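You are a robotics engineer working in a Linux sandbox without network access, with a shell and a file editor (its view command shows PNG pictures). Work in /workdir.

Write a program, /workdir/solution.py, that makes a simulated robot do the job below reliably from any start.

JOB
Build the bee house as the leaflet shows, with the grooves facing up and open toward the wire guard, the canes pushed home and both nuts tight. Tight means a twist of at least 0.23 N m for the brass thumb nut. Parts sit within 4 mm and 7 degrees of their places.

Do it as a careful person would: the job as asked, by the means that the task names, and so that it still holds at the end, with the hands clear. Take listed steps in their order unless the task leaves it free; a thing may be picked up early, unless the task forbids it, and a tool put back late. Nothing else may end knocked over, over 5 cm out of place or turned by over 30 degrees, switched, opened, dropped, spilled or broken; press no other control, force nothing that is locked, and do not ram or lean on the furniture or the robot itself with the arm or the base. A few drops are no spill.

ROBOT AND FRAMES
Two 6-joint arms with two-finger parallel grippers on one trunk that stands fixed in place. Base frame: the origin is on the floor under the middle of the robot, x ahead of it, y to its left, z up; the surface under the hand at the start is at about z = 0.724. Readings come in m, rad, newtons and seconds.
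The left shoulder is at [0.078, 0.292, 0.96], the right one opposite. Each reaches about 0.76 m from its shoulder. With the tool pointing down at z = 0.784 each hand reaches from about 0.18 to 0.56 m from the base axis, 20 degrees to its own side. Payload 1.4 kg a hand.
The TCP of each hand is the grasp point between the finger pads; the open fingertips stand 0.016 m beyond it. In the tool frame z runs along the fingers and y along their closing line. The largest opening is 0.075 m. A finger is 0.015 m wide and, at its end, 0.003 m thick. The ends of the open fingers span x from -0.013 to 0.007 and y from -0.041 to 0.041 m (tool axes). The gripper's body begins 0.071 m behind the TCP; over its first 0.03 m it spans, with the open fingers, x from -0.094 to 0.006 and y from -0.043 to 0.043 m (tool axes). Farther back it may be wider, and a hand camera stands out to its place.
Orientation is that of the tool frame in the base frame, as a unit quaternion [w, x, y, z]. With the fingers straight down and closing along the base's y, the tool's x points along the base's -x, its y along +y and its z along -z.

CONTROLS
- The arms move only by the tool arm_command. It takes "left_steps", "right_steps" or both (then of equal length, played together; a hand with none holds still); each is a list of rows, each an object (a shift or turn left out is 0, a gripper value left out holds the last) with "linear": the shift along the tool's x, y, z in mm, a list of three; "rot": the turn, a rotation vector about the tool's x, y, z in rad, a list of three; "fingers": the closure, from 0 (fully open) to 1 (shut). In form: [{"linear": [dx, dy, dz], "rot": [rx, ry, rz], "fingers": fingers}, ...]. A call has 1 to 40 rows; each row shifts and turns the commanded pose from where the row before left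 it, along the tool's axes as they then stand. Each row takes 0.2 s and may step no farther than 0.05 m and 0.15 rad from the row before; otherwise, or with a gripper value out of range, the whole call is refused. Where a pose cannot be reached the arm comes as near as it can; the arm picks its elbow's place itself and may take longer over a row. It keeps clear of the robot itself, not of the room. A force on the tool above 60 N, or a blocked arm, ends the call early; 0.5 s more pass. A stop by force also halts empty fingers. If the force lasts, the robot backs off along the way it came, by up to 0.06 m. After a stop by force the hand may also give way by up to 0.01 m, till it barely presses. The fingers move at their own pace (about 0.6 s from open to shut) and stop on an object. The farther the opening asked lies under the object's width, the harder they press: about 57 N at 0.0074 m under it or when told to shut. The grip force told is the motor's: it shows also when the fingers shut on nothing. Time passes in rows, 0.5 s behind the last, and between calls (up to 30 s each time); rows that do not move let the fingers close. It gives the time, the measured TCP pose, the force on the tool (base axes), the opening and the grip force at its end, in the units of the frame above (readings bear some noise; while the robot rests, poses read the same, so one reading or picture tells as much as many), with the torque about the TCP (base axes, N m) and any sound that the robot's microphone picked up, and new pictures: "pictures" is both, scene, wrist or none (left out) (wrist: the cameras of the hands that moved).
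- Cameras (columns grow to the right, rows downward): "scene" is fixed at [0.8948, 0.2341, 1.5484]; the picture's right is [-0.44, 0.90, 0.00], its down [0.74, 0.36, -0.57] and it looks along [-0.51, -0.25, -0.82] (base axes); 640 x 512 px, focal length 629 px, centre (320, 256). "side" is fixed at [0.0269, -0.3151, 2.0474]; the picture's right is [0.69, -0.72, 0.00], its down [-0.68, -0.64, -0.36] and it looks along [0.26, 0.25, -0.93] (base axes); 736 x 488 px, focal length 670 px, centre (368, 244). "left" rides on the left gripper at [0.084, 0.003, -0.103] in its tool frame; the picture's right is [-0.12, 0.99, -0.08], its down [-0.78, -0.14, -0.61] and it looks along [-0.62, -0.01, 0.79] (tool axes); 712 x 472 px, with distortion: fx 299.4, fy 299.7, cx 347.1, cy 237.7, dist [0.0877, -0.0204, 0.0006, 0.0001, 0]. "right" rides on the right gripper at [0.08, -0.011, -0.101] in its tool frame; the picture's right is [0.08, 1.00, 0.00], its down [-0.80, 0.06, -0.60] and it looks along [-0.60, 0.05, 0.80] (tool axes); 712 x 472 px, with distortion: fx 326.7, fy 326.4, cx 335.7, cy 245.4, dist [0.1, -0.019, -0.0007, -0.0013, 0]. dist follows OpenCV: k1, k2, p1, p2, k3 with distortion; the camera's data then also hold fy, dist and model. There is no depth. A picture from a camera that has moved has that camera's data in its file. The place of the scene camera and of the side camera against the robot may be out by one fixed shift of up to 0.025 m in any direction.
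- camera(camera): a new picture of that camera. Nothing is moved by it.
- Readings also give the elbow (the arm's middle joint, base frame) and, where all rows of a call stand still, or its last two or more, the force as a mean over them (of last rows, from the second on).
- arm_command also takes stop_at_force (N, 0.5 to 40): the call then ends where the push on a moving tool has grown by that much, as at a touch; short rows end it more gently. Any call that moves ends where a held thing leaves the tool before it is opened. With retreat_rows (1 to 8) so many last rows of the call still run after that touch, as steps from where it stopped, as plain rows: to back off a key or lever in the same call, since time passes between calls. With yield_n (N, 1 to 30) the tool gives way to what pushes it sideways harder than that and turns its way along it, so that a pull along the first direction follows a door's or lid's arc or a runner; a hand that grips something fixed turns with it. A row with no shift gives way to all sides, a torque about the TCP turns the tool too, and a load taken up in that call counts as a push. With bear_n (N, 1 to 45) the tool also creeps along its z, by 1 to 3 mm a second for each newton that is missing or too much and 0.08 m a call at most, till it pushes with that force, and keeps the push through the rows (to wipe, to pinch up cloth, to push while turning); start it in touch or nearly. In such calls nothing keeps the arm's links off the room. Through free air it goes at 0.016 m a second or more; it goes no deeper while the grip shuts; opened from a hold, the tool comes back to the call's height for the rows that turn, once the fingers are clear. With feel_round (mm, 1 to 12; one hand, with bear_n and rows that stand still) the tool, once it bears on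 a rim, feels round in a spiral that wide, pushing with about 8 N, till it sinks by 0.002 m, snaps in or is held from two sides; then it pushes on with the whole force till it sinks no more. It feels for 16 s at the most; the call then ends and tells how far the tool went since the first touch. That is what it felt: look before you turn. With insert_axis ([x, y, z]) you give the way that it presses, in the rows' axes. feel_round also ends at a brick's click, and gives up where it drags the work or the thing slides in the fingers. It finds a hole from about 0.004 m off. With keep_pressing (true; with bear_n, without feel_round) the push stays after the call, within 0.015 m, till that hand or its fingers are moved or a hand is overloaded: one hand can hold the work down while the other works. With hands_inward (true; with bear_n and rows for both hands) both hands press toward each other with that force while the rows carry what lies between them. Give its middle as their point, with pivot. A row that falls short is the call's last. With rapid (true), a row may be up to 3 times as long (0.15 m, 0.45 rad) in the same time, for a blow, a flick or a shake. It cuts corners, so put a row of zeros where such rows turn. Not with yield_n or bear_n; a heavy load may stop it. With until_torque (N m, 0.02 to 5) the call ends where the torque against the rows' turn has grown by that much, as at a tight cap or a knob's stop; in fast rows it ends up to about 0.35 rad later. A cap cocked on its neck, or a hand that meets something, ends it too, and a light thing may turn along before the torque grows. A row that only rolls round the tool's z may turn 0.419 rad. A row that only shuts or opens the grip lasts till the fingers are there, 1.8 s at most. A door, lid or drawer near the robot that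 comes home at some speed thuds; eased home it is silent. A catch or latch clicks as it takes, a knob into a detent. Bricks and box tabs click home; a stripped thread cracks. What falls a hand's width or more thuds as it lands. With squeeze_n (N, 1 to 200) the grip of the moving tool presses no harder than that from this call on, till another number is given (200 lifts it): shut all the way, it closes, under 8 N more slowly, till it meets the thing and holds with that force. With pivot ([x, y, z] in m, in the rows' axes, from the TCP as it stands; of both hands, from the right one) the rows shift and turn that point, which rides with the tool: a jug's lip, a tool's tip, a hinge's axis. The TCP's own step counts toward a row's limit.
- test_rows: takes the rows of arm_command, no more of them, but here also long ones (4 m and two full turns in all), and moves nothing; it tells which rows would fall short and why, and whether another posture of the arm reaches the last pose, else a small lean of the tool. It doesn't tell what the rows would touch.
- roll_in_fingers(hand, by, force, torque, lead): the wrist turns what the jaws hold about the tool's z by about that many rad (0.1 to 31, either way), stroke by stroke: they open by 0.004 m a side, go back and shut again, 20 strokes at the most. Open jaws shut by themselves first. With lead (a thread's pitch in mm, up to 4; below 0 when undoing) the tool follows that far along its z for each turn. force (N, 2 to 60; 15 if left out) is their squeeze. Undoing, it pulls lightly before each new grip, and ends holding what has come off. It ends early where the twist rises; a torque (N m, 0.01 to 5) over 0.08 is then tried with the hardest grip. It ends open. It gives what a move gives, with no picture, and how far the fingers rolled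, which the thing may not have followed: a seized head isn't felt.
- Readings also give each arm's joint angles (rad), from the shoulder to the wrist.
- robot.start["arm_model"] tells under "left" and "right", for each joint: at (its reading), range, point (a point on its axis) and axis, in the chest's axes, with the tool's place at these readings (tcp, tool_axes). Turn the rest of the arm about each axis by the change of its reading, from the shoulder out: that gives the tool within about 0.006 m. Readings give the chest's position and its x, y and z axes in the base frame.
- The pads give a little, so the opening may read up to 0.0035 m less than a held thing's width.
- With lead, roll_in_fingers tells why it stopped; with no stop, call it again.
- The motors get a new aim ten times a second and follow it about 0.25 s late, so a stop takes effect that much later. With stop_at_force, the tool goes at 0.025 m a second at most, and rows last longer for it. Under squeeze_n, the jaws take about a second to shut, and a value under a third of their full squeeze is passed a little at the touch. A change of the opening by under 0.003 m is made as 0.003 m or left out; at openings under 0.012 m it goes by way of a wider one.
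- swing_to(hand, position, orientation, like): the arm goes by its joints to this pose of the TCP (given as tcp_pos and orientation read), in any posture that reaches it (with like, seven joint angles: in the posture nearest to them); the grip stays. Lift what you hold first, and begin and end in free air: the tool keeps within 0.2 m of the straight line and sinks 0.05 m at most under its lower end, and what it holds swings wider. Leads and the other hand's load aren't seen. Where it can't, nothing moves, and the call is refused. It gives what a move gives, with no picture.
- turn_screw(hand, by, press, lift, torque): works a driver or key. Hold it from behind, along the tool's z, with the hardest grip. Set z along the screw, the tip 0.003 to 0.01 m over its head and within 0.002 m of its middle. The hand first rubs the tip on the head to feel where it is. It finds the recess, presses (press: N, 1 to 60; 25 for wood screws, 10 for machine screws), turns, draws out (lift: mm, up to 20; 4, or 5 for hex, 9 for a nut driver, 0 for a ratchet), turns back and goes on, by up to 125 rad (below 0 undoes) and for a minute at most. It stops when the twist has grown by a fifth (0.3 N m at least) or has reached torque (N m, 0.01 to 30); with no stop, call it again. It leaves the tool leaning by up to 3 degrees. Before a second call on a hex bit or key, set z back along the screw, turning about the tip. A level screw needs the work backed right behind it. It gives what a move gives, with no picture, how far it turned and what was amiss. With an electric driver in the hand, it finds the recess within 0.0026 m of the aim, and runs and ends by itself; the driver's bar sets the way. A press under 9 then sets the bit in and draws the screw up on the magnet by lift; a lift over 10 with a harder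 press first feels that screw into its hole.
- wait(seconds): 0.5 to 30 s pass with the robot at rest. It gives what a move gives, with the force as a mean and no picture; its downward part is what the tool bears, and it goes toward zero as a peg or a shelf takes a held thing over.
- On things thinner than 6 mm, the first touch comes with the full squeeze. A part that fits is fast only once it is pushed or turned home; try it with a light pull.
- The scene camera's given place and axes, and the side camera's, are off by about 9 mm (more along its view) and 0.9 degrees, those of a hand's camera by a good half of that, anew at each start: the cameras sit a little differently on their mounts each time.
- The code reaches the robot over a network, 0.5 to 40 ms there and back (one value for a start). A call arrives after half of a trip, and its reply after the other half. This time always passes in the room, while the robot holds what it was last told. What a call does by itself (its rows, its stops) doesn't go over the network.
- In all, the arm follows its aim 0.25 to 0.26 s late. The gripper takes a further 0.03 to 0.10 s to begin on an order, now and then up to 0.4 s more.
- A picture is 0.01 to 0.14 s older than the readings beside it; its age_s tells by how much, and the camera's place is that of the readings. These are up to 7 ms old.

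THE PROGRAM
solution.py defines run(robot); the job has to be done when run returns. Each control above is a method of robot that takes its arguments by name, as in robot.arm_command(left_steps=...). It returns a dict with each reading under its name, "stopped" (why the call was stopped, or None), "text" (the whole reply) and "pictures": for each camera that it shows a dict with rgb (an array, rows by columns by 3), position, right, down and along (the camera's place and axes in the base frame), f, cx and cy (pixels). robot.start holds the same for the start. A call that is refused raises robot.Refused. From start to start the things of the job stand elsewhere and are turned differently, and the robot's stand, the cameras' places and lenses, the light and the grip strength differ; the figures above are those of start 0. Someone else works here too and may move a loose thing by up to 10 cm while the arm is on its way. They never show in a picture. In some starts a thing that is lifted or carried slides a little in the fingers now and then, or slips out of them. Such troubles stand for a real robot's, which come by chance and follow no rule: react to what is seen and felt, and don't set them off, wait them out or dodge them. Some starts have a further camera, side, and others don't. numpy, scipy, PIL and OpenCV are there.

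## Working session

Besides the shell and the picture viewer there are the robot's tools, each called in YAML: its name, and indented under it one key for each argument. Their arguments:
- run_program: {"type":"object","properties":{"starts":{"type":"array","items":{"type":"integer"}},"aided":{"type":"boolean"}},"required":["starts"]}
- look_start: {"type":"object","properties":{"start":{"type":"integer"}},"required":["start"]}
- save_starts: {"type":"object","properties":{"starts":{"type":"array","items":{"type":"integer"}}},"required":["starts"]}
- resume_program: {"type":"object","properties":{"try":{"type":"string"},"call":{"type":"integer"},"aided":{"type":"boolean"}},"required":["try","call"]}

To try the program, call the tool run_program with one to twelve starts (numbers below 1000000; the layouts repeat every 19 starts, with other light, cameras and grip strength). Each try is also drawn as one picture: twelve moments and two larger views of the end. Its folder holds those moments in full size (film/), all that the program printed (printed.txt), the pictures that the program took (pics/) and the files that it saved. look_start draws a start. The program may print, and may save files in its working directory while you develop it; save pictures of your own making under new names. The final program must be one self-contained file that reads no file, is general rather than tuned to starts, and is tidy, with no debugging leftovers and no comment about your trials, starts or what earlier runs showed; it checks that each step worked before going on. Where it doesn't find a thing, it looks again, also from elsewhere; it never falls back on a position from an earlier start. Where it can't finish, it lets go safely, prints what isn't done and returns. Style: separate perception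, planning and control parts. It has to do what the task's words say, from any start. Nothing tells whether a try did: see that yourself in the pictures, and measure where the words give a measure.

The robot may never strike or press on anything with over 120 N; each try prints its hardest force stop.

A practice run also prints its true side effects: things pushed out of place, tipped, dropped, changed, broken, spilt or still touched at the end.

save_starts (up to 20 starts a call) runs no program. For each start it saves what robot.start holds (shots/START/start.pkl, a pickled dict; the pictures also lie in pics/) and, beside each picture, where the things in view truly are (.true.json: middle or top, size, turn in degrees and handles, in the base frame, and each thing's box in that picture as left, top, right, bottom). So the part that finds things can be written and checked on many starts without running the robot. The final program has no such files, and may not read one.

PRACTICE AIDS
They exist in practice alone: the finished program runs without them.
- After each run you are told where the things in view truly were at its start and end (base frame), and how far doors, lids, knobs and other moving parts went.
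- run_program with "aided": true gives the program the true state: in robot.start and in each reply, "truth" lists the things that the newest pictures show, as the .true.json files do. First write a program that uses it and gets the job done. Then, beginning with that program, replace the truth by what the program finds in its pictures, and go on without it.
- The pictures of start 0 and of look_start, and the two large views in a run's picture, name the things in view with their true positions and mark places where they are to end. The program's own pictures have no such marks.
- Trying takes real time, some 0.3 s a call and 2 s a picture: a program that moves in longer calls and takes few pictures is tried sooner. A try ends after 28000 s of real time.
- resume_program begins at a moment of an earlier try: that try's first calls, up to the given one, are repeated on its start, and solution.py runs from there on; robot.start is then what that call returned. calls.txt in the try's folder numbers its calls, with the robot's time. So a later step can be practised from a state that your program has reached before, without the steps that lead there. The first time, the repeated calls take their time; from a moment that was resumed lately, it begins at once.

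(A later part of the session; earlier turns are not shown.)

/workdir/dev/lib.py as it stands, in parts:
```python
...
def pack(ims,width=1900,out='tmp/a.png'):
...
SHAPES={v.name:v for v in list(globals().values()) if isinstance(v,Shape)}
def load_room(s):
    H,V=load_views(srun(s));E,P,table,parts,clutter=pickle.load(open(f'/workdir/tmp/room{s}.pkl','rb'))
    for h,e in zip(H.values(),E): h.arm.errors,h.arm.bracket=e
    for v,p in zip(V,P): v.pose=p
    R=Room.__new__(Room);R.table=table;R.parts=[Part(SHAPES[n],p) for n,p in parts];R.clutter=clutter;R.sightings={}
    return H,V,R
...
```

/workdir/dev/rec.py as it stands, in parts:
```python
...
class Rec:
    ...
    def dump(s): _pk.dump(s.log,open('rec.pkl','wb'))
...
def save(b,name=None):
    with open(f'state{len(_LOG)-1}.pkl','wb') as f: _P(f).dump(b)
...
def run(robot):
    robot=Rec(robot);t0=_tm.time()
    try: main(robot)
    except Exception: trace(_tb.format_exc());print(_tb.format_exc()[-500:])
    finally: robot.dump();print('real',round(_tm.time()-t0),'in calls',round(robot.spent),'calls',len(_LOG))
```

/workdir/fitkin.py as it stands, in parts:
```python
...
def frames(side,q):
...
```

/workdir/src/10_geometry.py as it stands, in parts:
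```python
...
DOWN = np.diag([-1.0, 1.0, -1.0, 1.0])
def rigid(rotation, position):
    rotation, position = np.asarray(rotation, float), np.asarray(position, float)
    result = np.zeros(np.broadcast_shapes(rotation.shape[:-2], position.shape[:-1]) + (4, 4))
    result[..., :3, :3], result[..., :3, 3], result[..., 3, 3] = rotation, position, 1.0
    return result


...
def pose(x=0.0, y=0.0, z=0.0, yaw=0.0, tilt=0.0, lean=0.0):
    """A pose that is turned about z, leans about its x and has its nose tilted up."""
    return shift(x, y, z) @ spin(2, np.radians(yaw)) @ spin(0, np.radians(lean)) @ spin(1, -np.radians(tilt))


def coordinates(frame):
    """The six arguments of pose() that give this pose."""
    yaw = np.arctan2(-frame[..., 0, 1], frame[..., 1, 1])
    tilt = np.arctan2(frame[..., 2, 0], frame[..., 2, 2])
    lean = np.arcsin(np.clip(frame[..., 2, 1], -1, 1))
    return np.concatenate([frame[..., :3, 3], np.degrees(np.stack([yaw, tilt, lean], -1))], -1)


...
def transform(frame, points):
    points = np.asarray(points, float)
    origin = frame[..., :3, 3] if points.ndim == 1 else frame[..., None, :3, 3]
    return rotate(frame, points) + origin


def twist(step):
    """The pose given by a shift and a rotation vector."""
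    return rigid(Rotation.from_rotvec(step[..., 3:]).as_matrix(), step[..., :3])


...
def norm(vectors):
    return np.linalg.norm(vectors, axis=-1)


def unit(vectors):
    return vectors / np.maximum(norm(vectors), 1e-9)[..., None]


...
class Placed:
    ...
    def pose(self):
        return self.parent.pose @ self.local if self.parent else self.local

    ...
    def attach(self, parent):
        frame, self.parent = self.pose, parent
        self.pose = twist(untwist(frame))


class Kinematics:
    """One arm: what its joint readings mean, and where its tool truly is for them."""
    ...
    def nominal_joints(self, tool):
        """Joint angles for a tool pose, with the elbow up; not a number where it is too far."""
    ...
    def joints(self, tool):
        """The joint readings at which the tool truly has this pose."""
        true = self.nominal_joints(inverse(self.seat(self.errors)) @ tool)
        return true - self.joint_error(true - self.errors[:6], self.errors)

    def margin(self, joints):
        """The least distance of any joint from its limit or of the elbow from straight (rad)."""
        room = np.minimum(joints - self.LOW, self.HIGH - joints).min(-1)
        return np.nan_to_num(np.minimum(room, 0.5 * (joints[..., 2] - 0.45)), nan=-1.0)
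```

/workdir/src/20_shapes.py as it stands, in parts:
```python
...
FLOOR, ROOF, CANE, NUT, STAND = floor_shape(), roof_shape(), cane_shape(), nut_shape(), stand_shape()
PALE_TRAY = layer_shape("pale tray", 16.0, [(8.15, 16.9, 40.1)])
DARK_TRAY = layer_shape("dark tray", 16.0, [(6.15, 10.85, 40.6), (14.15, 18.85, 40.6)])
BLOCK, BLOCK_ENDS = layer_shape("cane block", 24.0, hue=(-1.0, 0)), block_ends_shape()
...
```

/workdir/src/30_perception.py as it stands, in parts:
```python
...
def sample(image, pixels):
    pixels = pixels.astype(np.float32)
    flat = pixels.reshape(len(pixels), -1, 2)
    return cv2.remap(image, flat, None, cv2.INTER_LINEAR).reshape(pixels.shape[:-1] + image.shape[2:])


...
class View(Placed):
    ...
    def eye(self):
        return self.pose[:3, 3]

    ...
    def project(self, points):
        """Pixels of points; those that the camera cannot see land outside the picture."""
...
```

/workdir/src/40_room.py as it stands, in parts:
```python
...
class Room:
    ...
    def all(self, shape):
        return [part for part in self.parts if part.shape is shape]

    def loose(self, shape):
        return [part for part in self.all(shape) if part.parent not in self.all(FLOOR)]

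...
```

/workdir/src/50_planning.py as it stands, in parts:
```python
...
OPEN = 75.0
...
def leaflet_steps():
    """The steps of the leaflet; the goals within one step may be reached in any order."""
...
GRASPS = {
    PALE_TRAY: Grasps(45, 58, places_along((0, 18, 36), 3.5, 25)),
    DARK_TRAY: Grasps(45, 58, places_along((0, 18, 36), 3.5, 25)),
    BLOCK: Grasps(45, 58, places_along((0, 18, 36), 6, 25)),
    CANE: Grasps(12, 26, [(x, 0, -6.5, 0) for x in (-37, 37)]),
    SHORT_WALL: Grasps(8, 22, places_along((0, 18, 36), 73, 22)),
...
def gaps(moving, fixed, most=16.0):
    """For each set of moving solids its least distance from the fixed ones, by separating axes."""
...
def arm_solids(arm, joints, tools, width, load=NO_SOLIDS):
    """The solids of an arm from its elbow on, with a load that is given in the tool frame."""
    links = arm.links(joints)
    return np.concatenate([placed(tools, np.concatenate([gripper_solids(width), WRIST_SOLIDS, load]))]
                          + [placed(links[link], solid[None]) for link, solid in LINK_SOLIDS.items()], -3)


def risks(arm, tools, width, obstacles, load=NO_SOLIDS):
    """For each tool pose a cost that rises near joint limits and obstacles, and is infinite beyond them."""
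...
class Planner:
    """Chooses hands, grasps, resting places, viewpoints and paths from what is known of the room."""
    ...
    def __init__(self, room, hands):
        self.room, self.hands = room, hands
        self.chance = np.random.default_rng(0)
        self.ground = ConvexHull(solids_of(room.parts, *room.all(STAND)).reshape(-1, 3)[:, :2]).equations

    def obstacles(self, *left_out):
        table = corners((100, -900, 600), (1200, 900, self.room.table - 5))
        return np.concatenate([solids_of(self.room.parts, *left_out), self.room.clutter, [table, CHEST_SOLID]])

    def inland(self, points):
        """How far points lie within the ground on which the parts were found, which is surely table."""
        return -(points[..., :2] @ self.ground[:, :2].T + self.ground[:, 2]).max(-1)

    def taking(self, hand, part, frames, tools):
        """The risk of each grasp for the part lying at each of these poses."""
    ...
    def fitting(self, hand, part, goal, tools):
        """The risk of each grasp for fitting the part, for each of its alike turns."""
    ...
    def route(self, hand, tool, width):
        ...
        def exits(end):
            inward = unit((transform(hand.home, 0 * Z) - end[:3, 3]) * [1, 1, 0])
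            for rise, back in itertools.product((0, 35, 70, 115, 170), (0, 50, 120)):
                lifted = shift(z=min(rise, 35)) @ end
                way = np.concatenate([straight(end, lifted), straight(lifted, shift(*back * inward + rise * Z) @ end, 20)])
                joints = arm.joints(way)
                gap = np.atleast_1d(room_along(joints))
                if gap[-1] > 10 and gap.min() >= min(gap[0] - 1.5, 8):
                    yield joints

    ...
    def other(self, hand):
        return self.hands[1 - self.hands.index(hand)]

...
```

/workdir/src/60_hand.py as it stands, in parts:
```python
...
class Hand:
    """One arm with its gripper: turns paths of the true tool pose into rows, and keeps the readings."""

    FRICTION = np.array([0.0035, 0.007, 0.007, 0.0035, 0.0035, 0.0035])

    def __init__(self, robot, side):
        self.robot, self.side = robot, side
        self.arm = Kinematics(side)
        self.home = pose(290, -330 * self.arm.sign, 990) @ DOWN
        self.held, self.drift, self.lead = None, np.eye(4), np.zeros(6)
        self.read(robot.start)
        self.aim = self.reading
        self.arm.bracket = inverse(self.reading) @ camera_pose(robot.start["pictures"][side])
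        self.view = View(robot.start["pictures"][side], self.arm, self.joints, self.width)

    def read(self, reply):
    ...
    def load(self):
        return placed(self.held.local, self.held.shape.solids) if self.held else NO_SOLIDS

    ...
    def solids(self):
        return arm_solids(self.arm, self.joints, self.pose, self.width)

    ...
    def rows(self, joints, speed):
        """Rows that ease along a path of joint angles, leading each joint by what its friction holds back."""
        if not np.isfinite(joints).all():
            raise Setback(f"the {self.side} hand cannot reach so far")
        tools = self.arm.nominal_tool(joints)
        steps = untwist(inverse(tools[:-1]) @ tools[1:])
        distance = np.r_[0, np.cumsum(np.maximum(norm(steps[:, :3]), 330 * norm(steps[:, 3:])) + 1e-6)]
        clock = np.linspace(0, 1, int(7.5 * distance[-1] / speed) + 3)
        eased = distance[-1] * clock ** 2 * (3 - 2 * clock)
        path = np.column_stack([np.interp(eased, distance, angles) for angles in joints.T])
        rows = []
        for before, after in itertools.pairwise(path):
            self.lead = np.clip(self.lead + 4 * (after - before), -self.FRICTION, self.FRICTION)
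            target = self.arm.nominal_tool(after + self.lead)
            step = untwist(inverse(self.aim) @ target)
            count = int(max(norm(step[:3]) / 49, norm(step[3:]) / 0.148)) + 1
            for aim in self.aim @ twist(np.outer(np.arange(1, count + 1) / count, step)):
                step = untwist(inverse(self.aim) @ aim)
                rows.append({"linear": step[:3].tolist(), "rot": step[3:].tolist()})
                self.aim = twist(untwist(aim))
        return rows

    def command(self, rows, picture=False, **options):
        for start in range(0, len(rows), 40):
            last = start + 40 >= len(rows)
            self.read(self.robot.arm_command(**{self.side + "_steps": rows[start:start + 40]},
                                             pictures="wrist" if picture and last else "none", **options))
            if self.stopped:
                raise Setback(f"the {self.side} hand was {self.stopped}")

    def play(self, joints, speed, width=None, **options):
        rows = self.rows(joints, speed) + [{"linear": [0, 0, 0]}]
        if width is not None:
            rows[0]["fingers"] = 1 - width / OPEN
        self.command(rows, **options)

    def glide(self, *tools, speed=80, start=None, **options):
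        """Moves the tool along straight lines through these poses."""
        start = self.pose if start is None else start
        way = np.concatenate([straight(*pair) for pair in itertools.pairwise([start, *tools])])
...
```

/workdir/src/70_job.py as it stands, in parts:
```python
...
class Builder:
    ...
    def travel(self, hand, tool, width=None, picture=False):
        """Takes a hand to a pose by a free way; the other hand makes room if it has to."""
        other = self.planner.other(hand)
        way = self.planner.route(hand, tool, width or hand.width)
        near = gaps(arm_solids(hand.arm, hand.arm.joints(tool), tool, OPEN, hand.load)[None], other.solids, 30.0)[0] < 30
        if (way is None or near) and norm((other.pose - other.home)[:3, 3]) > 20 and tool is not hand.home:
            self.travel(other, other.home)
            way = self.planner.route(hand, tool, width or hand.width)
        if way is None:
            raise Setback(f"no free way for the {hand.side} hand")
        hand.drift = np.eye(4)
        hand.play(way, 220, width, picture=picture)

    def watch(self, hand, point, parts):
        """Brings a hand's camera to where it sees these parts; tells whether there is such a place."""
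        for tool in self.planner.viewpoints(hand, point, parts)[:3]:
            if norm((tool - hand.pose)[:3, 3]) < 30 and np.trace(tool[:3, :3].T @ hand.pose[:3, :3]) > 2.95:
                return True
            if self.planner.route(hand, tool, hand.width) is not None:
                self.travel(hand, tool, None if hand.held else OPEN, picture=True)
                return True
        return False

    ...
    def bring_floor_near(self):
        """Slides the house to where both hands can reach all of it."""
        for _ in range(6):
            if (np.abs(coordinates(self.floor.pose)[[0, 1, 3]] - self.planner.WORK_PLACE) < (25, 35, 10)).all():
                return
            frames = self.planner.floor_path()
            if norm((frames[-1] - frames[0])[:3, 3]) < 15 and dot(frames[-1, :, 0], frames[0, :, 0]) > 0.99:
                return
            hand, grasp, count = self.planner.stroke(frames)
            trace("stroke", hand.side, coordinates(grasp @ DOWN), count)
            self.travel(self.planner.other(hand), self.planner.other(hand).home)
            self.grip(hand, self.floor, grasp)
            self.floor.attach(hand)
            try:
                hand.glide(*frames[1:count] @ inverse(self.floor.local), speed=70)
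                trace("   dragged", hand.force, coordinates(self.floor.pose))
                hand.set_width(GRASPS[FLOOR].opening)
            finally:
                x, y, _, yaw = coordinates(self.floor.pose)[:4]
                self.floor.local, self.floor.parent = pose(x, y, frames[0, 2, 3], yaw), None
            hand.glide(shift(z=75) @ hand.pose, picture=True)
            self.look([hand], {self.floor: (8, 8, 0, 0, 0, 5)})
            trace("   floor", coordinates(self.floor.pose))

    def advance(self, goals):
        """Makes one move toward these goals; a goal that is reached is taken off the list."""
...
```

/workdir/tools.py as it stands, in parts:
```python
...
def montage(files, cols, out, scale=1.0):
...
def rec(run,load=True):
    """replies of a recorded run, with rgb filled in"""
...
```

run_program:
  starts: [1]

```text
start 1: the program ran to its end; ended at 126 s after 41 calls; force stops 0; side effects: bee pale is still touched; picture: runs/019_start1/film.png
truly, at the start (base frame, m): bee house floor middle [0.513, -0.057, 0.777], turned -103.0 degrees; pale nest tray middle [0.431, 0.32, 0.722], turned -122.0 degrees; pale nest tray middle [0.394, 0.234, 0.722], turned 86.0 degrees; pale nest tray middle [0.297, -0.239, 0.722], turned 82.0 degrees; dark nest tray middle [0.291, -0.161, 0.722], turned 73.0 degrees; dark nest tray middle [0.265, -0.349, 0.722], turned 132.0 degrees; dark nest tray middle [0.367, 0.158, 0.722], turned 89.0 degrees; cane block middle [0.329, 0.079, 0.726], turned -79.0 degrees; cane block middle [0.337, -0.04, 0.726], turned -131.0 degrees; bamboo cane middle [0.634, 0.36, 0.726], turned -104.0 degrees; bamboo cane middle [0.629, 0.33, 0.726], turned -104.0 degrees; bamboo cane middle [0.618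, 0.298, 0.726], turned -104.0 degrees; bamboo cane middle [0.611, 0.267, 0.726], turned -104.0 degrees; short wall middle [0.498, -0.172, 0.765], turned -14.0 degrees; long wall middle [0.491, -0.199, 0.765], turned -14.0 degrees; short wall middle [0.484, -0.226, 0.765], turned -14.0 degrees
truly, at the end (base frame, m): bee house floor middle [0.513, -0.057, 0.777], turned -102.0 degrees; pale nest tray middle [0.523, -0.024, 0.748], turned -103.0 degrees; pale nest tray middle [0.395, 0.235, 0.757], turned 86.0 degrees; pale nest tray middle [0.297, -0.239, 0.722], turned 82.0 degrees; dark nest tray middle [0.291, -0.161, 0.722], turned 73.0 degrees; dark nest tray middle [0.265, -0.349, 0.722], turned 132.0 degrees; dark nest tray middle [0.508, -0.092, 0.748], turned -103.0 degrees; cane block middle [0.329, 0.079, 0.726], turned -79.0 degrees; cane block middle [0.337, -0.04, 0.726], turned -131.0 degrees; bamboo cane middle [0.634, 0.36, 0.726], turned -104.0 degrees; bamboo cane middle [0.629, 0.33, 0.726], turned -104.0 degrees; bamboo cane middle [0.618, 0.298, 0.726], turned -104.0 degrees; bamboo cane middle [0.611, 0.267, 0.726], turned -104.0 degrees; short wall middle [0.498, -0.172, 0.765], turned -14.0 degrees; long wall middle [0.491, -0.199, 0.765], turned -14.0 degrees; short wall middle [0.484, -0.226, 0.765], turned -14.0 degrees
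real 147 in calls 118 calls 42
```

```bash
cd /workdir && ./tr | grep -v -e look -e detect -e width | cut -c1-120; wc -l src/*
```

```text
8 mesh [0.37 0.60]
8 PLAN pale tray left 1.51 [426.7 325.2 -31.9] [-5.8 -0.00 40.0]
10    at grip [4.8 -2.6 -0.03]
13    hover [2.2 1.4 -2.6 0.62 0.07 0.38] grasp [-10.3 0.21 16.3 -0.34 39.6 -0.49]
14    stab 0 -7.62 [-0.46 -0.36 0.00] [0.90 0.10 0.40]
15    stab 0 -9.43 [-0.18 -0.16 0.00] [-1.1 1.6 -0.60]
16    release 2.00 0.37 [-0.07 -0.25 0.00] [0.30 -0.90 1.6]
18    placed 0.72 [-0.09 -0.66 -0.99 0.12 0.94 0.13]
18 PLAN dark tray left 8.95 [364.4 162.1 179.4] [3.1 180.0 20.0]
20    at grip [3.3 0.25 1.6]
26 PLAN dark tray right 1.17 [430.3 113.7 72.8] [-4.5 -0.00 30.0]
29    at grip [0.81 1.9 0.98]
32    hover [-1.3 0.02 -3.7 0.00 -0.15 -0.18] grasp [-4.9 -0.57 17.9 0.24 29.6 0.39]
33    stab 0 -8.85 [-0.45 -0.40 0.00] [0.30 0.80 0.50]
34    stab 0 -7.78 [-0.81 0.00 0.00] [-0.20 -0.10 0.40]
35    release 1.00 0.74 [-0.11 -0.04 0.00] [-0.20 0.70 0.90]
37    placed 0.83 [0.04 -0.49 -0.90 -0.17 0.14 0.21]
37 PLAN pale tray left 9.22 [390.0 239.3 176.6] [0.00 180.0 0.00]
39    at grip [2.5 0.72 1.6]
41 SETBACK no free way for the right hand
  213 src/10_geometry.py
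  272 src/20_shapes.py
  295 src/30_perception.py
  138 src/35_calibration.py
  179 src/40_room.py
  321 src/50_planning.py
   92 src/60_hand.py
  241 src/70_job.py
 1751 total
```

```bash
cd /workdir && cat >> dev/lib.py <<'E'
def load_state(run,n=None):
    d=sorted(glob.glob(f'/workdir/runs/{run}*'))[-1]
    f=f'{d}/state{n}.pkl' if n is not None else max(glob.glob(d+'/state*.pkl'),key=lambda p:int(p.split('state')[1][:-4]))
    class U(pickle.Unpickler):
        def persistent_load(s,k): return SHAPES[k[1]] if k[0]=='shape' else None if k[0]=='robot' else np.broadcast_to(np.uint8(0),k[1]) if k[0]=='zeros' else globals()[k[1]]
    return U(open(f,'rb')).load()
def moves(run):
    """(side, aim joints, reached joints, last two aim steps, reply)"""
    L=tools.rec(run,False);out=[]
    def T(r,s): return rigid(Rotation.from_quat(r[s+'_orientation'],scalar_first=True).as_matrix(),1000*np.array(r[s+'_tcp_pos']))
    for s in ('left','right'):
        K=Kinematics(s);aim=T(L[0][2],s);st=np.zeros(6)
        for i,(n,kw,r) in enumerate(L):
            if s+'_steps' not in kw: continue
            for row in kw[s+'_steps']:
                q0=K.nominal_joints(aim);aim=aim@twist(np.r_[row.get('linear',[0,0,0]),row.get('rot',[0,0,0])].astype(float));st=np.clip(st+(K.nominal_joints(aim)-q0)/.006,-1,1)
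            if r['stopped']: aim=T(r,s);continue
            out.append((s,i,K.nominal_joints(aim),K.nominal_joints(T(r,s)),st,(T(r,s)-aim)[:3,3],r))
    return out
E
cat > tmp/t.py <<'E'
exec(open('dev/lib.py').read())
for s,i,qa,q,st,d,r in moves('019_start1'):
    if i>8 and s=='left': print(s[0],i,qa[1:4].round(1),(1000*(qa-q)).round().astype(int),st.round().astype(int),d.round(1),r[s+'_force'])
b=load_state('019');h=b.hands[1];print(coordinates(h.pose@DOWN),h.arm.margin(h.joints),h.arm.margin(h.arm.joints(h.home)),h.arm.joints(h.home))
print(gaps(arm_solids(h.arm,h.arm.joints(h.home),h.home,75)[None],b.planner.obstacles()),gaps(h.solids[None],b.planner.obstacles()))
E
./py tmp/t.py
```

```text
l 9 [ 0.4  2.4 -0.2] [ -4  -4   1  -4 -10  -8] [-1 -1  1 -1 -1 -1] [-1.1 -0.6 -1.8] [0.4, 0.4, -0.4]
l 10 [ 0.6  2.4 -0.4] [-3  3 -4  3 -7 -4] [-1  1  1 -1 -1 -1] [-0.6 -0.2  0.2] [-0.7, 0.0, 1.1]
l 11 [ 0.6  2.4 -0.4] [-2  3 -4  4 -5 -1] [-1  1  1 -1 -1 -1] [-0.4  0.2  0.3] [-0.8, -0.4, 3.5]
l 12 [ 0.4  2.4 -0.2] [-4 -4 -4  3 -7 -2] [-1 -1 -1  1 -1 -1] [-1.7 -0.7 -2.2] [0.7, -0.6, -0.8]
l 13 [0.7 1.3 0.4] [ 3  5 -9  2  1  4] [ 1  1 -1  1  1  1] [-0.3  2.4 -0.3] [-1.2, 1.1, -0.3]
l 14 [0.8 1.4 0.3] [ 2  6  1  4 -3 -2] [ 1  1  1 -1 -1 -1] [2.5 0.3 4.3] [0.9, 0.1, 0.4]
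l 15 [0.8 1.4 0.2] [ 1  3 -2 12 -4  1] [ 1  1  1 -1 -1  0] [ 2.4 -0.7  2.4] [-1.1, 1.6, -0.6]
l 16 [0.9 1.5 0. ] [ 1  4  7  0 -4  2] [ 1  1  1 -1 -1  0] [ 3.3 -1.   4.6] [0.3, -0.9, 1.6]
l 17 [0.9 1.5 0. ] [ 1  4  6  1 -5  0] [ 1  1  1 -1 -1  0] [ 3.4 -0.8  4.4] [-0.6, 0.8, 0.9]
l 18 [0.7 1.3 0.4] [  0 -13   1   0   0   0] [ 0 -1 -1  1 -1 -1] [-0.6  0.2 -6.5] [-0.4, 0.4, 0.3]
l 19 [0.4 2.2 0.2] [  2 -13   4   4  -1   6] [-1 -1  1 -1 -1  1] [ 0.7  0.7 -3. ] [0.7, -0.8, -0.3]
l 20 [ 0.5  2.3 -0. ] [ 2  1  2  1  0 -1] [ 0  1  1 -1 -1  1] [ 1.5 -0.2  0.7] [-0.2, 0.4, 1.0]
l 21 [ 0.5  2.3 -0. ] [ 0  1  1  4 -1  0] [ 0  1  1 -1 -1  1] [ 1.6 -0.6  0.6] [-0.9, -0.1, 0.4]
l 22 [0.4 2.3 0.1] [  1 -13   1  -1  -1  -3] [ 0 -1 -1  1 -1  0] [-1.8  1.2 -3.9] [-1.1, 0.0, -0.5]
l 23 [0.8 1.7 0.7] [ 1 -3  6 -4 -2 -3] [-1  1 -1  1 -1 -1] [1.1 0.1 0.3] [-1.3, -0.2, -0.3]
l 24 [0.8 1.7 0.6] [ 4 12  3 -8 -1 -1] [ 0  1  1 -1  0  0] [2.5 0.7 5.4] [-0.9, 0.0, 2.7]
l 25 [0.8 1.7 0.6] [  6   8   7 -12   2  -1] [ 0  1  1 -1  0  0] [2.5 1.2 4.6] [-0.7, 1.2, 3.5]
l 26 [0.7 1.6 0.7] [  4 -11   5  -3  -4   2] [ 0 -1 -1  1  0 -1] [ 0.4  2.6 -3.3] [2.1, -0.8, -1.3]
l 27 [0.  1.8 1.3] [-1 -5 -3  6  1  1] [-1 -1  1  1  1  1] [ 0.9 -0.3 -1.8] [0.3, -0.7, 0.7]
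l 38 [0.7 1.8 0.6] [ 7  1 -1  7 -1  5] [ 1  1  1 -1 -1  1] [ 1.8  2.3 -0.1] [0.1, 0.8, 1.4]
l 39 [0.8 1.9 0.5] [ 4  5  1 -1  3  2] [ 1  1  1 -1  0 -1] [1.3 0.7 1.7] [0.7, 0.6, 0.2]
l 40 [0.8 1.9 0.5] [4 2 2 0 1 0] [ 1  1  1 -1  0 -1] [1.5 1.  0.9] [0.8, -0.6, 1.7]
l 41 [0.7 1.8 0.6] [  4 -11   0   1   4  -1] [ 1 -1 -1  1  1 -1] [-1.7  1.2 -3.6] [0.0, 0.0, -1.0]
[504.61 -85.3  875.26 -11.65  29.65   0.51] 0.4570526274621023 0.16918033880147765 [-0.12  0.03  1.77  1.37  1.56 -0.15]
[-11.56] [16.]
```

```bash
cd /workdir && python3 - <<'E'
s=open('src/60_hand.py').read()
s=s.replace('FRICTION = np.array([0.0035, 0.007, 0.007, 0.0035, 0.0035, 0.0035])','FRICTION = np.array([0.003, 0.007, 0.002, 0.0005, 0.0035, 0.002])')
s=s.replace('''        self.home = pose(290, -330 * self.arm.sign, 990) @ DOWN
        self.held, self.drift, self.lead = None, np.eye(4), np.zeros(6)
''','''        self.held, self.drift = None, np.eye(4)
        self.lead, self.droop = np.zeros(6), np.zeros(6)
''')
s=s.replace('after + self.lead)','after + self.lead + self.droop)')
s=s.replace('''        self.command(rows, **options)

''','''        self.command(rows, **options)
        if np.abs(joints[-1] - self.joints).max() < 0.013:
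            self.droop += 0.15 * (joints[-1] - self.joints)

''')
open('src/60_hand.py','w').write(s)
s=open('src/50_planning.py').read()
s=s.replace('inward = unit((transform(hand.home, 0 * Z) - end[:3, 3]) * [1, 1, 0])','inward = unit((arm.base + (240, 60 * arm.sign, 0) - end[:3, 3]) * [1, 1, 0])')
s=s.replace('''.reshape(-1, 3)[:, :2]).equations
''','''.reshape(-1, 3)[:, :2]).equations
        self.homes = {hand: self.home(hand) for hand in hands}

    def home(self, hand):
        """A pose at which a hand is clear of the room and out of the other hand's way."""
        x, y, z, tilt = np.array(list(itertools.product((170, 230, 290), (200, 270, 340), (990, 1060), (-30, -15, 0)))).T
        tools = pose(x, -hand.arm.sign * y, z, tilt=tilt) @ DOWN
        gap = gaps(arm_solids(hand.arm, hand.arm.joints(tools), tools, OPEN), self.obstacles(), 40.0)
        return tools[np.argmin(risks(hand.arm, tools, OPEN, self.obstacles()) + (x - y) / 60 - gap / 5)]
''')
open('src/50_planning.py','w').write(s)
s=open('src/70_job.py').read()
s=s.replace('''        if (way is None or near) and norm((other.pose - other.home)[:3, 3]) > 20 and tool is not hand.home:
            self.travel(other, other.home)
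''','''        if (way is None or near) and tool is not self.planner.homes[hand]:
            self.park(other)
''')
s=s.replace('self.travel(self.planner.other(hand), self.planner.other(hand).home)','self.park(self.planner.other(hand))')
s=s.replace('''    def watch(self''','''    def park(self, hand):
        if norm((hand.pose - self.planner.homes[hand])[:3, 3]) > 20:
            self.travel(hand, self.planner.homes[hand])

    def watch(self''')
open('src/70_job.py','w').write(s)
E
./mk e5
```

```text
1832 solution.py
```

run_program:
  starts: [1]

```text
start 1: the program ran to its end; ended at 388 s after 138 calls; force stops 0; side effects: none; picture: runs/020_start1/film.png
truly, at the start (base frame, m): bee house floor middle [0.513, -0.057, 0.777], turned -103.0 degrees; pale nest tray middle [0.431, 0.32, 0.722], turned -122.0 degrees; pale nest tray middle [0.394, 0.234, 0.722], turned 86.0 degrees; pale nest tray middle [0.297, -0.239, 0.722], turned 82.0 degrees; dark nest tray middle [0.291, -0.161, 0.722], turned 73.0 degrees; dark nest tray middle [0.265, -0.349, 0.722], turned 132.0 degrees; dark nest tray middle [0.367, 0.158, 0.722], turned 89.0 degrees; cane block middle [0.329, 0.079, 0.726], turned -79.0 degrees; cane block middle [0.337, -0.04, 0.726], turned -131.0 degrees; bamboo cane middle [0.634, 0.36, 0.726], turned -104.0 degrees; bamboo cane middle [0.629, 0.33, 0.726], turned -104.0 degrees; bamboo cane middle [0.618, 0.298, 0.726], turned -104.0 degrees; bamboo cane middle [0.611, 0.267, 0.726], turned -104.0 degrees; short wall middle [0.498, -0.172, 0.765], turned -14.0 degrees; long wall middle [0.491, -0.199, 0.765], turned -14.0 degrees; short wall middle [0.484, -0.226, 0.765], turned -14.0 degrees
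truly, at the end (base frame, m): bee house floor middle [0.513, -0.057, 0.777], turned -102.0 degrees; pale nest tray middle [0.523, -0.024, 0.748], turned -103.0 degrees; pale nest tray middle [0.523, -0.024, 0.764], turned -103.0 degrees; pale nest tray middle [0.523, -0.024, 0.78], turned -102.0 degrees; dark nest tray middle [0.508, -0.091, 0.748], turned -103.0 degrees; dark nest tray middle [0.508, -0.091, 0.78], turned -102.0 degrees; dark nest tray middle [0.508, -0.091, 0.764], turned -103.0 degrees; cane block middle [0.524, -0.024, 0.8], turned -103.0 degrees; cane block middle [0.508, -0.091, 0.8], turned -102.0 degrees; bamboo cane middle [0.634, 0.36, 0.726], turned -104.0 degrees; bamboo cane middle [0.629, 0.33, 0.726], turned -104.0 degrees; bamboo cane middle [0.618, 0.298, 0.726], turned -104.0 degrees; bamboo cane middle [0.611, 0.267, 0.726], turned -104.0 degrees; short wall middle [0.498, -0.172, 0.765], turned -14.0 degrees; long wall middle [0.491, -0.199, 0.765], turned -14.0 degrees; short wall middle [0.484, -0.226, 0.765], turned -14.0 degrees
stroke(frames)
                         ~~~~~~~~~~~~~~~~~~~^^^^^^^^
  File "solution.py", line 1361, in stroke
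    risk = np.array([self.taking(hand, None, frames[:1], grasps.tools)[0] for hand in self.hands])
                     ~~~~~~~~~~~^^^^^^^^^^^^^^^^^^^^^^^^^^^^^^^^^^^^^^
  File "solution.py", line 1264, in taking
    opening, obstacles = GRASPS[part.shape].opening, self.obstacles(part)
                                ^^^^^^^^^^
AttributeError: 'NoneType' object has no attribute 'shape'

real 449 in calls 403 calls 139
```

```bash
cd /workdir && ./tr | grep -v -e look -e detect -e width -e hover -e release | cut -c1-110
```

```text
8 mesh [0.37 0.61]
8 PLAN pale tray left 1.52 [426.6 324.8 -32.0] [-4.5 -0.00 30.0]
10    at grip [2.7 -0.89 0.86]
14    stab 0 -7.28 [-0.54 0.65 0.00] [-0.60 1.0 -0.90]
15    stab 0 -7.06 [0.16 1.8 0.00] [-0.20 0.80 0.20]
18    placed 0.77 [-0.33 -0.55 -0.18 0.15 0.56 0.08]
18 PLAN dark tray right 8.61 [290.9 -157.1 163.1] [0.00 180.0 0.00]
20    at grip [1.8 -1.8 0.39]
26 PLAN dark tray right 1.10 [303.7 -123.3 -49.0] [-3.1 -0.00 20.0]
28    at grip [1.5 -2.0 1.2]
33    stab 0 -5.04 [-0.09 -0.33 0.00] [-0.10 0.50 -0.60]
34    stab 0 -7.45 [0.19 -0.22 0.00] [0.30 0.80 -0.20]
37    placed 0.85 [-0.08 0.10 -0.42 -0.52 0.14 -0.11]
37 PLAN dark tray left 8.50 [364.6 161.9 179.2] [3.1 180.0 20.0]
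39    at grip [0.87 -0.23 0.37]
46 PLAN dark tray right 1.07 [397.5 26.4 59.8] [-4.5 -0.00 30.0]
49    at grip [1.3 0.86 0.67]
53    stab 0 -6.91 [0.18 -0.49 0.00] [0.30 0.50 0.00]
54    stab 0 -5.70 [-0.48 0.75 0.00] [0.30 0.70 0.60]
57    placed 0.80 [-0.11 -0.07 -0.42 -0.06 -0.13 0.36]
57 PLAN pale tray left 9.19 [390.4 239.8 176.2] [3.1 180.0 20.0]
59    at grip [0.79 -0.18 0.90]
66 PLAN pale tray right 1.61 [291.4 -122.2 99.9] [-5.8 -0.00 40.0]
69    at grip [0.05 0.87 -0.07]
73    stab 0 -6.88 [-0.17 -0.54 0.00] [-0.50 0.20 -0.10]
74    stab 0 -7.43 [0.34 -0.37 0.00] [-0.10 0.90 0.10]
77    placed 0.70 [-0.53 -0.51 0.15 -0.19 -0.12 0.54]
77 PLAN pale tray right 9.02 [297.1 -234.7 172.9] [0.00 180.0 0.00]
79    at grip [0.98 -0.17 0.64]
85 PLAN pale tray left 1.52 [286.5 -94.5 -59.9] [-5.8 -0.00 40.0]
88    at grip [1.7 -0.42 0.11]
92    stab 0 -0.98 [1.2 -0.58 0.00] [-0.70 0.10 2.0]
93    wiggle -6.96 [0.19 -0.12 0.00] [1.3 -1.1 -0.80]
94    stab 0 -6.07 [0.34 0.29 0.00] [0.40 0.20 -0.20]
97    placed 0.74 [0.10 -0.59 -0.50 0.02 0.00 0.13]
97 PLAN dark tray right 8.98 [266.6 -345.8 -137.2] [-2.3 180.0 -15.0]
99    at grip [1.2 2.1 1.6]
105 PLAN dark tray right 0.98 [324.3 -178.7 98.4] [-4.5 -0.00 30.0]
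107    at grip [-0.12 0.47 -0.23]
112    stab 0 -6.58 [0.46 -0.66 0.00] [0.90 -0.10 0.70]
113    stab 0 -4.87 [0.30 0.18 0.00] [0.30 0.40 -0.40]
116    placed 0.85 [-0.14 0.18 -0.44 -0.09 0.27 0.09]
116 PLAN cane block right 0.56 [336.4 -34.9 -41.0] [-4.5 -0.00 30.0]
118    at grip [0.16 -1.4 -0.14]
122    stab 0 -7.76 [0.20 -0.01 0.00] [0.00 0.20 0.90]
123    stab 0 -6.69 [1.1 -0.57 0.00] [0.60 0.70 0.00]
126    placed 0.87 [-0.49 -0.01 0.03 -0.10 0.20 -0.13]
126 PLAN cane block right 8.21 [328.0 83.4 -168.2] [3.1 180.0 20.0]
127 PLAN cane block right 2.32 [327.9 83.4 12.0] [13.5 -0.00 30.0]
128 PLAN cane block right 2.32 [327.9 83.4 12.0] [13.5 -0.00 30.0]
130    at grip [0.06 -0.29 0.18]
134    stab 0 -8.70 [-0.46 -0.14 0.00] [-0.20 0.30 0.00]
135    stab 0 -4.89 [-0.72 -0.17 0.00] [-0.50 -0.20 0.30]
138    placed 0.84 [-0.33 -0.20 0.34 -0.33 -0.15 0.40]
138 floor path 2.32 [516.0 -51.6 -12.0 422.8 -34.3 -11.4 422.8 -34.3 -11.4 364.9 8.5 0.49] 9.07
138 Traceback (most recent call last):
  File "solution.py", line 1819, in run
    try: main(robot)
         ~~~~^^^^^^^
  File "solution.py", line 1832, in main
    save(b);b.bring_floor_near();save(b)
            ~~~~~~~~~~~~~~~~~~^^
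  File "solution.py", line 1733, in bring_floor_near
    hand, grasp, count = self.planner.stroke(frames)
                         ~~~~~~~~~~~~~~~~~~~^^^^^^^^
  File "solution.py", line 1361, in stroke
    risk = np.array([self.taking(hand, None, frames[:1], grasps.tools)[0] for hand in self.hands])
                     ~~~~~~~~~~~^^^^^^^^^^^^^^^^^^^^^^^^^^^^^^^^^^^^^^
  File "solution.py", line 1264, in taking
    opening, obstacles = GRASPS[part.shape].opening, self.obstacles(part)
                                ^^^^^^^^^^
AttributeError: 'NoneType' object has no attribute 'shape'
```

```bash
cd /workdir && python3 - <<'E'
s=open('src/50_planning.py').read()
s=s.replace("self.taking(hand, None, frames[:1], grasps.tools)[0] for hand in self.hands])","risks(hand.arm, floor.pose @ grasps.tools, grasps.opening, self.obstacles())\n                         for hand in self.hands])")
open('src/50_planning.py','w').write(s)
E
sed -i "s/print(_tb.format_exc()\[-500:\])/print('CRASH')/; s/trace(_tb.format_exc())/trace(_tb.format_exc(-2))/" dev/rec.py
cat > dev/e6.py <<'E'
def main(robot):
    b=load('/workdir/runs/020_start1/state138.pkl',robot)
    b.bring_floor_near();save(b)
    b.advance(b.steps[4]);save(b)
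E
./mk e6
```

```text
1826 solution.py
```

resume_program:
  try: "020_start1"
  call: 138

```text
start 1: the program ran to its end; ended at 432 s after 18 calls; force stops 0; side effects: none; picture: runs/021_start1/film.png
truly, at the start (base frame, m): bee house floor middle [0.513, -0.057, 0.777], turned -103.0 degrees; pale nest tray middle [0.431, 0.32, 0.722], turned -122.0 degrees; pale nest tray middle [0.394, 0.234, 0.722], turned 86.0 degrees; pale nest tray middle [0.297, -0.239, 0.722], turned 82.0 degrees; dark nest tray middle [0.291, -0.161, 0.722], turned 73.0 degrees; dark nest tray middle [0.265, -0.349, 0.722], turned 132.0 degrees; dark nest tray middle [0.367, 0.158, 0.722], turned 89.0 degrees; cane block middle [0.329, 0.079, 0.726], turned -79.0 degrees; cane block middle [0.337, -0.04, 0.726], turned -131.0 degrees; bamboo cane middle [0.634, 0.36, 0.726], turned -104.0 degrees; bamboo cane middle [0.629, 0.33, 0.726], turned -104.0 degrees; bamboo cane middle [0.618, 0.298, 0.726], turned -104.0 degrees; bamboo cane middle [0.611, 0.267, 0.726], turned -104.0 degrees; short wall middle [0.498, -0.172, 0.765], turned -14.0 degrees; long wall middle [0.491, -0.199, 0.765], turned -14.0 degrees; short wall middle [0.484, -0.226, 0.765], turned -14.0 degrees
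truly, at the end (base frame, m): bee house floor middle [0.423, -0.011, 0.777], turned -104.0 degrees; pale nest tray middle [0.435, 0.021, 0.748], turned -104.0 degrees; pale nest tray middle [0.434, 0.021, 0.764], turned -104.0 degrees; pale nest tray middle [0.435, 0.021, 0.78], turned -104.0 degrees; dark nest tray middle [0.418, -0.045, 0.748], turned -105.0 degrees; dark nest tray middle [0.418, -0.045, 0.78], turned -103.0 degrees; dark nest tray middle [0.417, -0.045, 0.764], turned -104.0 degrees; cane block middle [0.436, 0.021, 0.8], turned -103.0 degrees; cane block middle [0.417, -0.045, 0.8], turned -103.0 degrees; bamboo cane middle [0.309, 0.053, 0.72], turned 90.0 degrees; bamboo cane middle [0.629, 0.33, 0.726], turned -104.0 degrees; bamboo cane middle [0.618, 0.298, 0.726], turned -104.0 degrees; bamboo cane middle [0.611, 0.267, 0.726], turned -104.0 degrees; short wall middle [0.498, -0.172, 0.765], turned -14.0 degrees; long wall middle [0.491, -0.199, 0.765], turned -14.0 degrees; short wall middle [0.484, -0.226, 0.765], turned -14.0 degrees
real 69 in calls 65 calls 19
```

```bash
cd /workdir && ./tr | cut -c1-150 | head -60
```

```text
0 floor path 2.32 [516.0 -51.6 -12.0 422.8 -34.3 -11.4 422.8 -34.3 -11.4 364.9 8.5 0.49] 9.07
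0 stroke right [-39.1 -34.5 76.9 -0.00 20.0 0.00] 36
1     look r [0.21 1.9 -0.07] *flor:0.92/272 cack:0.85/130 shll:0.71/109 cack:0.75/94 roof:0.73/210
2    at grip [0.65 0.55 -1.5]
3    width 44.30
4    dragged [2.9 -0.30 -0.50] [373.0 3.1 718.2 -0.58 0.81 -0.18]
6     look r [-4.4 2.4 0.77] *flor:0.88/278 cack:0.82/133 cack:0.83/111 loll:0.58/115 roof:0.17/184
6    floor [368.2 3.3 717.0 -1.6 -0.04 -0.03]
6 PLAN cane left 3.22 [625.3 368.4 166.6] [40.1 180.0 20.0]
7     look l [1.7 0.89 -0.30] *cane:0.82/85 roof:0.82/171 cane:0.74/86 cane:0.71/86 cane:0.74/57
8    at grip [0.94 -0.38 -0.30]
9    width 10.30
13     look l [2.0 2.4 -0.87] r [-0.57 2.6 5.5] *cane:0.29/92 *flor:0.52/522 wird:0.61/119 loll:0.68/128 wack:0.04/94
13    hover [1.2 4.3 -1.3 1.6 -1.0 0.55] grasp [-43.8 1.3 8.1 -1.3 20.4 0.00]
14    stab 0 -5.04 [0.00 1.5 -0.61] [0.10 0.70 0.10]
15    release 22.00 29.57 [0.00 5.2 -5.2] [-2.0 2.2 0.80]
18     look l [1.1 2.9 0.09] r [0.11 2.4 5.4] *cane:0.11/64 flor:0.06/651 cack:0.13/229 cack:0.20/193 roof:0.63/321
18    placed 0.11 [-22.7 2.1 -3.2 -0.08 -1.2 -0.67]
```

```bash
cd /workdir && cat > ov <<'E'
#!/bin/bash
# ov RUN scale name...   (o0013_l, k0013_left ...)
cd /workdir; rm -f tmp/a.png; python3 - "$@" <<'P'
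import sys,glob,cv2,numpy as np,tools
d=sorted(glob.glob(f'runs/{sys.argv[1]}*'))[-1];ims=[]
for n in sys.argv[3:]:
    n,*crop=n.split(':');im=cv2.imread(f'{d}/{n}.jpg')
    if n[0]=='k': im=cv2.resize(im[::-1,::-1] if 'scene' not in n else im,None,fx=2,fy=2,interpolation=cv2.INTER_CUBIC)
    if crop: x0,y0,x1,y1=map(int,crop);im=im[y0:y1,x0:x1]
    ims.append(im)
sc=float(sys.argv[2]);tools.montage(ims,min(len(ims),max(1,int(1900/(ims[0].shape[1]*sc)))),'tmp/a.png',sc)
P
E
chmod +x ov; ./ov 021 0.44 o0006_r o0007_l o0013_l o0013_r o0018_l o0018_r
```

```text
(no output)
```

View /workdir/tmp/a.png

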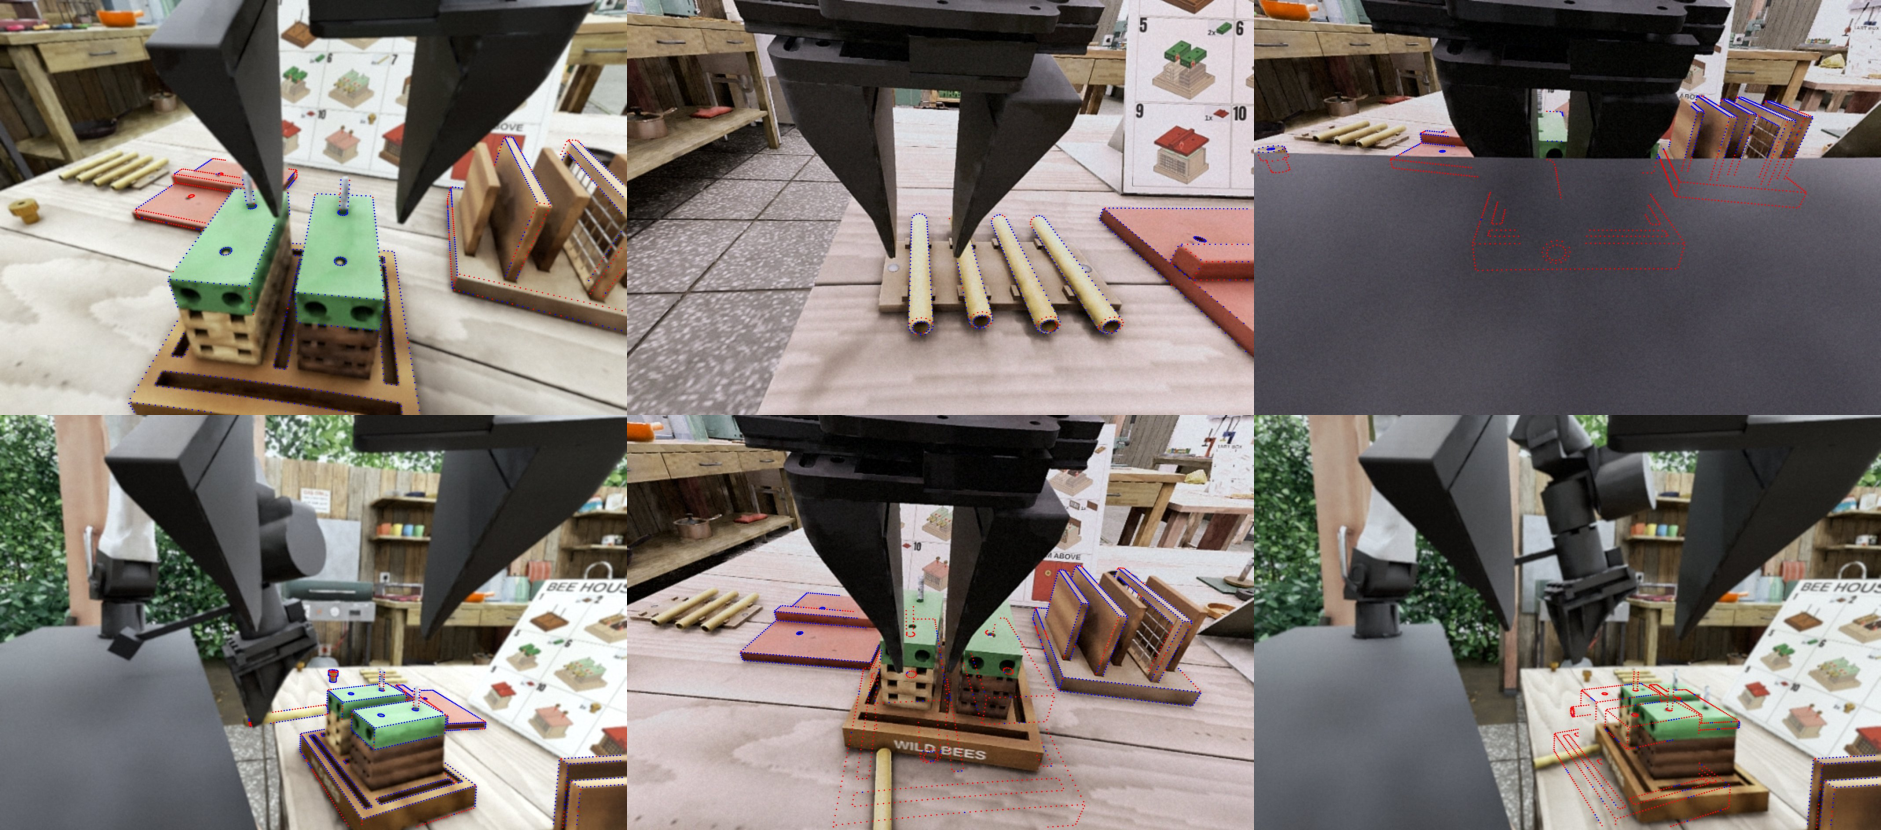

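```bash
cd /workdir && cat > tmp/t.py <<'E'
exec(open('dev/lib.py').read())
b=load_state('021',6);v=b.hands[1].view;rgb=cv2.imread('runs/021_start1/k0006_right.jpg');ims=[]
for p in b.room.all(BLOCK):
    z,y=np.mgrid[30:-6:-.1,30:-30:-.1];im=sample(rgb,v.project(transform(p.pose,np.dstack([0*y-49.9,y,z]))))
    for yy in (-12.4,12.4): cv2.circle(im,(int(300-10*yy),180),63,(0,0,255),1)
    cv2.rectangle(im,(75,60),(525,300),(0,0,255));ims.append(im)
pack(ims)
E
rm -f tmp/a.png; ./py tmp/t.py
cat > tmp/p2.py <<'E'
exec(open('dev/lib.py').read())
G=list(itertools.product((340,370,400,430),(-60,-20,20,60),(-40,-20,0,20)));res={}
for s in map(int,sys.argv[2:]):
    H,V,R=load_room(s);P=Planner(R,list(H.values()));floor=R.all(FLOOR)[0];S=leaflet_steps()
    for goals in S:
        for goal in goals:
            L=R.loose(goal.shape)
            if not L: continue
            part=max(L,key=lambda p:p.pose[0,3]-.5*abs(p.pose[1,3]))
            if goal.shape not in (PALE_TRAY,DARK_TRAY,BLOCK):
                g=GRASPS[goal.shape];floor.pose=pose(300,0,R.table);first=[P.taking(h,part,part.pose,g.tools)+g.costs for h in P.hands];o=[]
                if goal.shape is NUT: first=[np.where(g.tilts==0,0,np.inf)]*2
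                for x,y,yaw in G:
                    floor.pose=pose(x,y,R.table,yaw);keep=R.parts;R.parts=[p for p in keep if floor in(p,p.parent)]
                    o.append(min((f[f<99]+P.fitting(h,part,goal,g.tools[f<99]).min(0)).min() if (f<99).any() else 99 for h,f in zip(P.hands,first)));R.parts=keep
                res.setdefault(goal.shape.name,[]).append((s,np.minimum(o,30)))
            part.pose=floor.pose@goal.seat;part.attach(floor)
pickle.dump((G,res),open(sys.argv[1],'wb'))
E
export OMP_NUM_THREADS=1 OPENBLAS_NUM_THREADS=1; ./py tmp/p2.py tmp/o0.pkl 0 1 2 3 4 5 6 7 8 9 & ./py tmp/p2.py tmp/o1.pkl 10 11 12 13 14 15 16 17 18; wait; cat > tmp/t.py <<'E'
import pickle,numpy as np
G,a=pickle.load(open('tmp/o0.pkl','rb'));_,b=pickle.load(open('tmp/o1.pkl','rb'));T=[]
for k in a:
    L=a[k]+b[k];M=np.array([o for s,o in L]);print(k,[(s,round(o.min())) for s,o in L if o.min()>5]);T.append((M-M.min(1,keepdims=True)).mean(0))
T=np.array(T)
for i in np.argsort(T.sum(0))[:12]: print(G[i],T[:,i].round(1))
E
./py tmp/t.py
```

```text
cane [(1, 5), (4, 7), (4, 5), (8, 5), (12, 5), (12, 5)]
short wall [(0, 30), (0, 30), (0, 30), (1, 30), (1, 30), (1, 30), (2, 30), (2, 30), (2, 30), (3, 30), (3, 30), (3, 30), (4, 30), (4, 30), (4, 30), (5, 30), (5, 30), (5, 30), (6, 30), (6, 30), (6, 30), (7, 30), (7, 30), (7, 30), (8, 30), (8, 30), (8, 30), (9, 30), (9, 30), (9, 30), (10, 30), (10, 30), (10, 30), (11, 30), (11, 30), (11, 30), (12, 30), (12, 30), (12, 30), (13, 30), (13, 30), (13, 30), (14, 30), (14, 30), (14, 30), (15, 30), (15, 30), (15, 30), (16, 30), (16, 30), (16, 30), (17, 30), (17, 30), (17, 30), (18, 30), (18, 30), (18, 30)]
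long wall [(0, 30), (1, 30), (2, 30), (3, 30), (4, 30), (5, 30), (6, 30), (7, 30), (8, 30), (9, 30), (10, 30), (11, 30), (12, 30), (13, 30), (14, 30), (15, 30), (16, 30), (17, 30), (18, 30)]
wire guard [(0, 6), (1, 6), (2, 6), (3, 6), (4, 6), (5, 6), (6, 6), (7, 6), (8, 6), (9, 6), (10, 6), (11, 6), (12, 6), (13, 6), (14, 6), (15, 6), (16, 6), (17, 6), (18, 6)]
roof [(1, 6)]
nut []
(370, -60, 20) [0.5 0.  0.  0.  1.6 0.1]
(370, -20, 20) [0.4 0.  0.  0.  1.6 0.2]
(370, 20, 20) [0.6 0.  0.  0.  1.7 0.3]
(370, 60, 20) [0.8 0.  0.  0.  2.  0.2]
(400, -60, 20) [0.9 0.  0.  0.  1.9 0.2]
(400, -20, 20) [0.7 0.  0.  0.  1.8 0.5]
(400, 20, 20) [0.7 0.  0.  0.  2.  0.6]
(430, -20, 20) [0.9 0.  0.  0.  2.2 1.1]
(430, -60, 20) [2.  0.  0.  0.  2.3 0.4]
(400, 60, 20) [1.  0.  0.  0.  3.4 0.5]
(430, 20, 20) [1.  0.  0.  0.  2.4 1.8]
(370, -20, -40) [1.5 0.  0.  0.  3.9 0.4]
```

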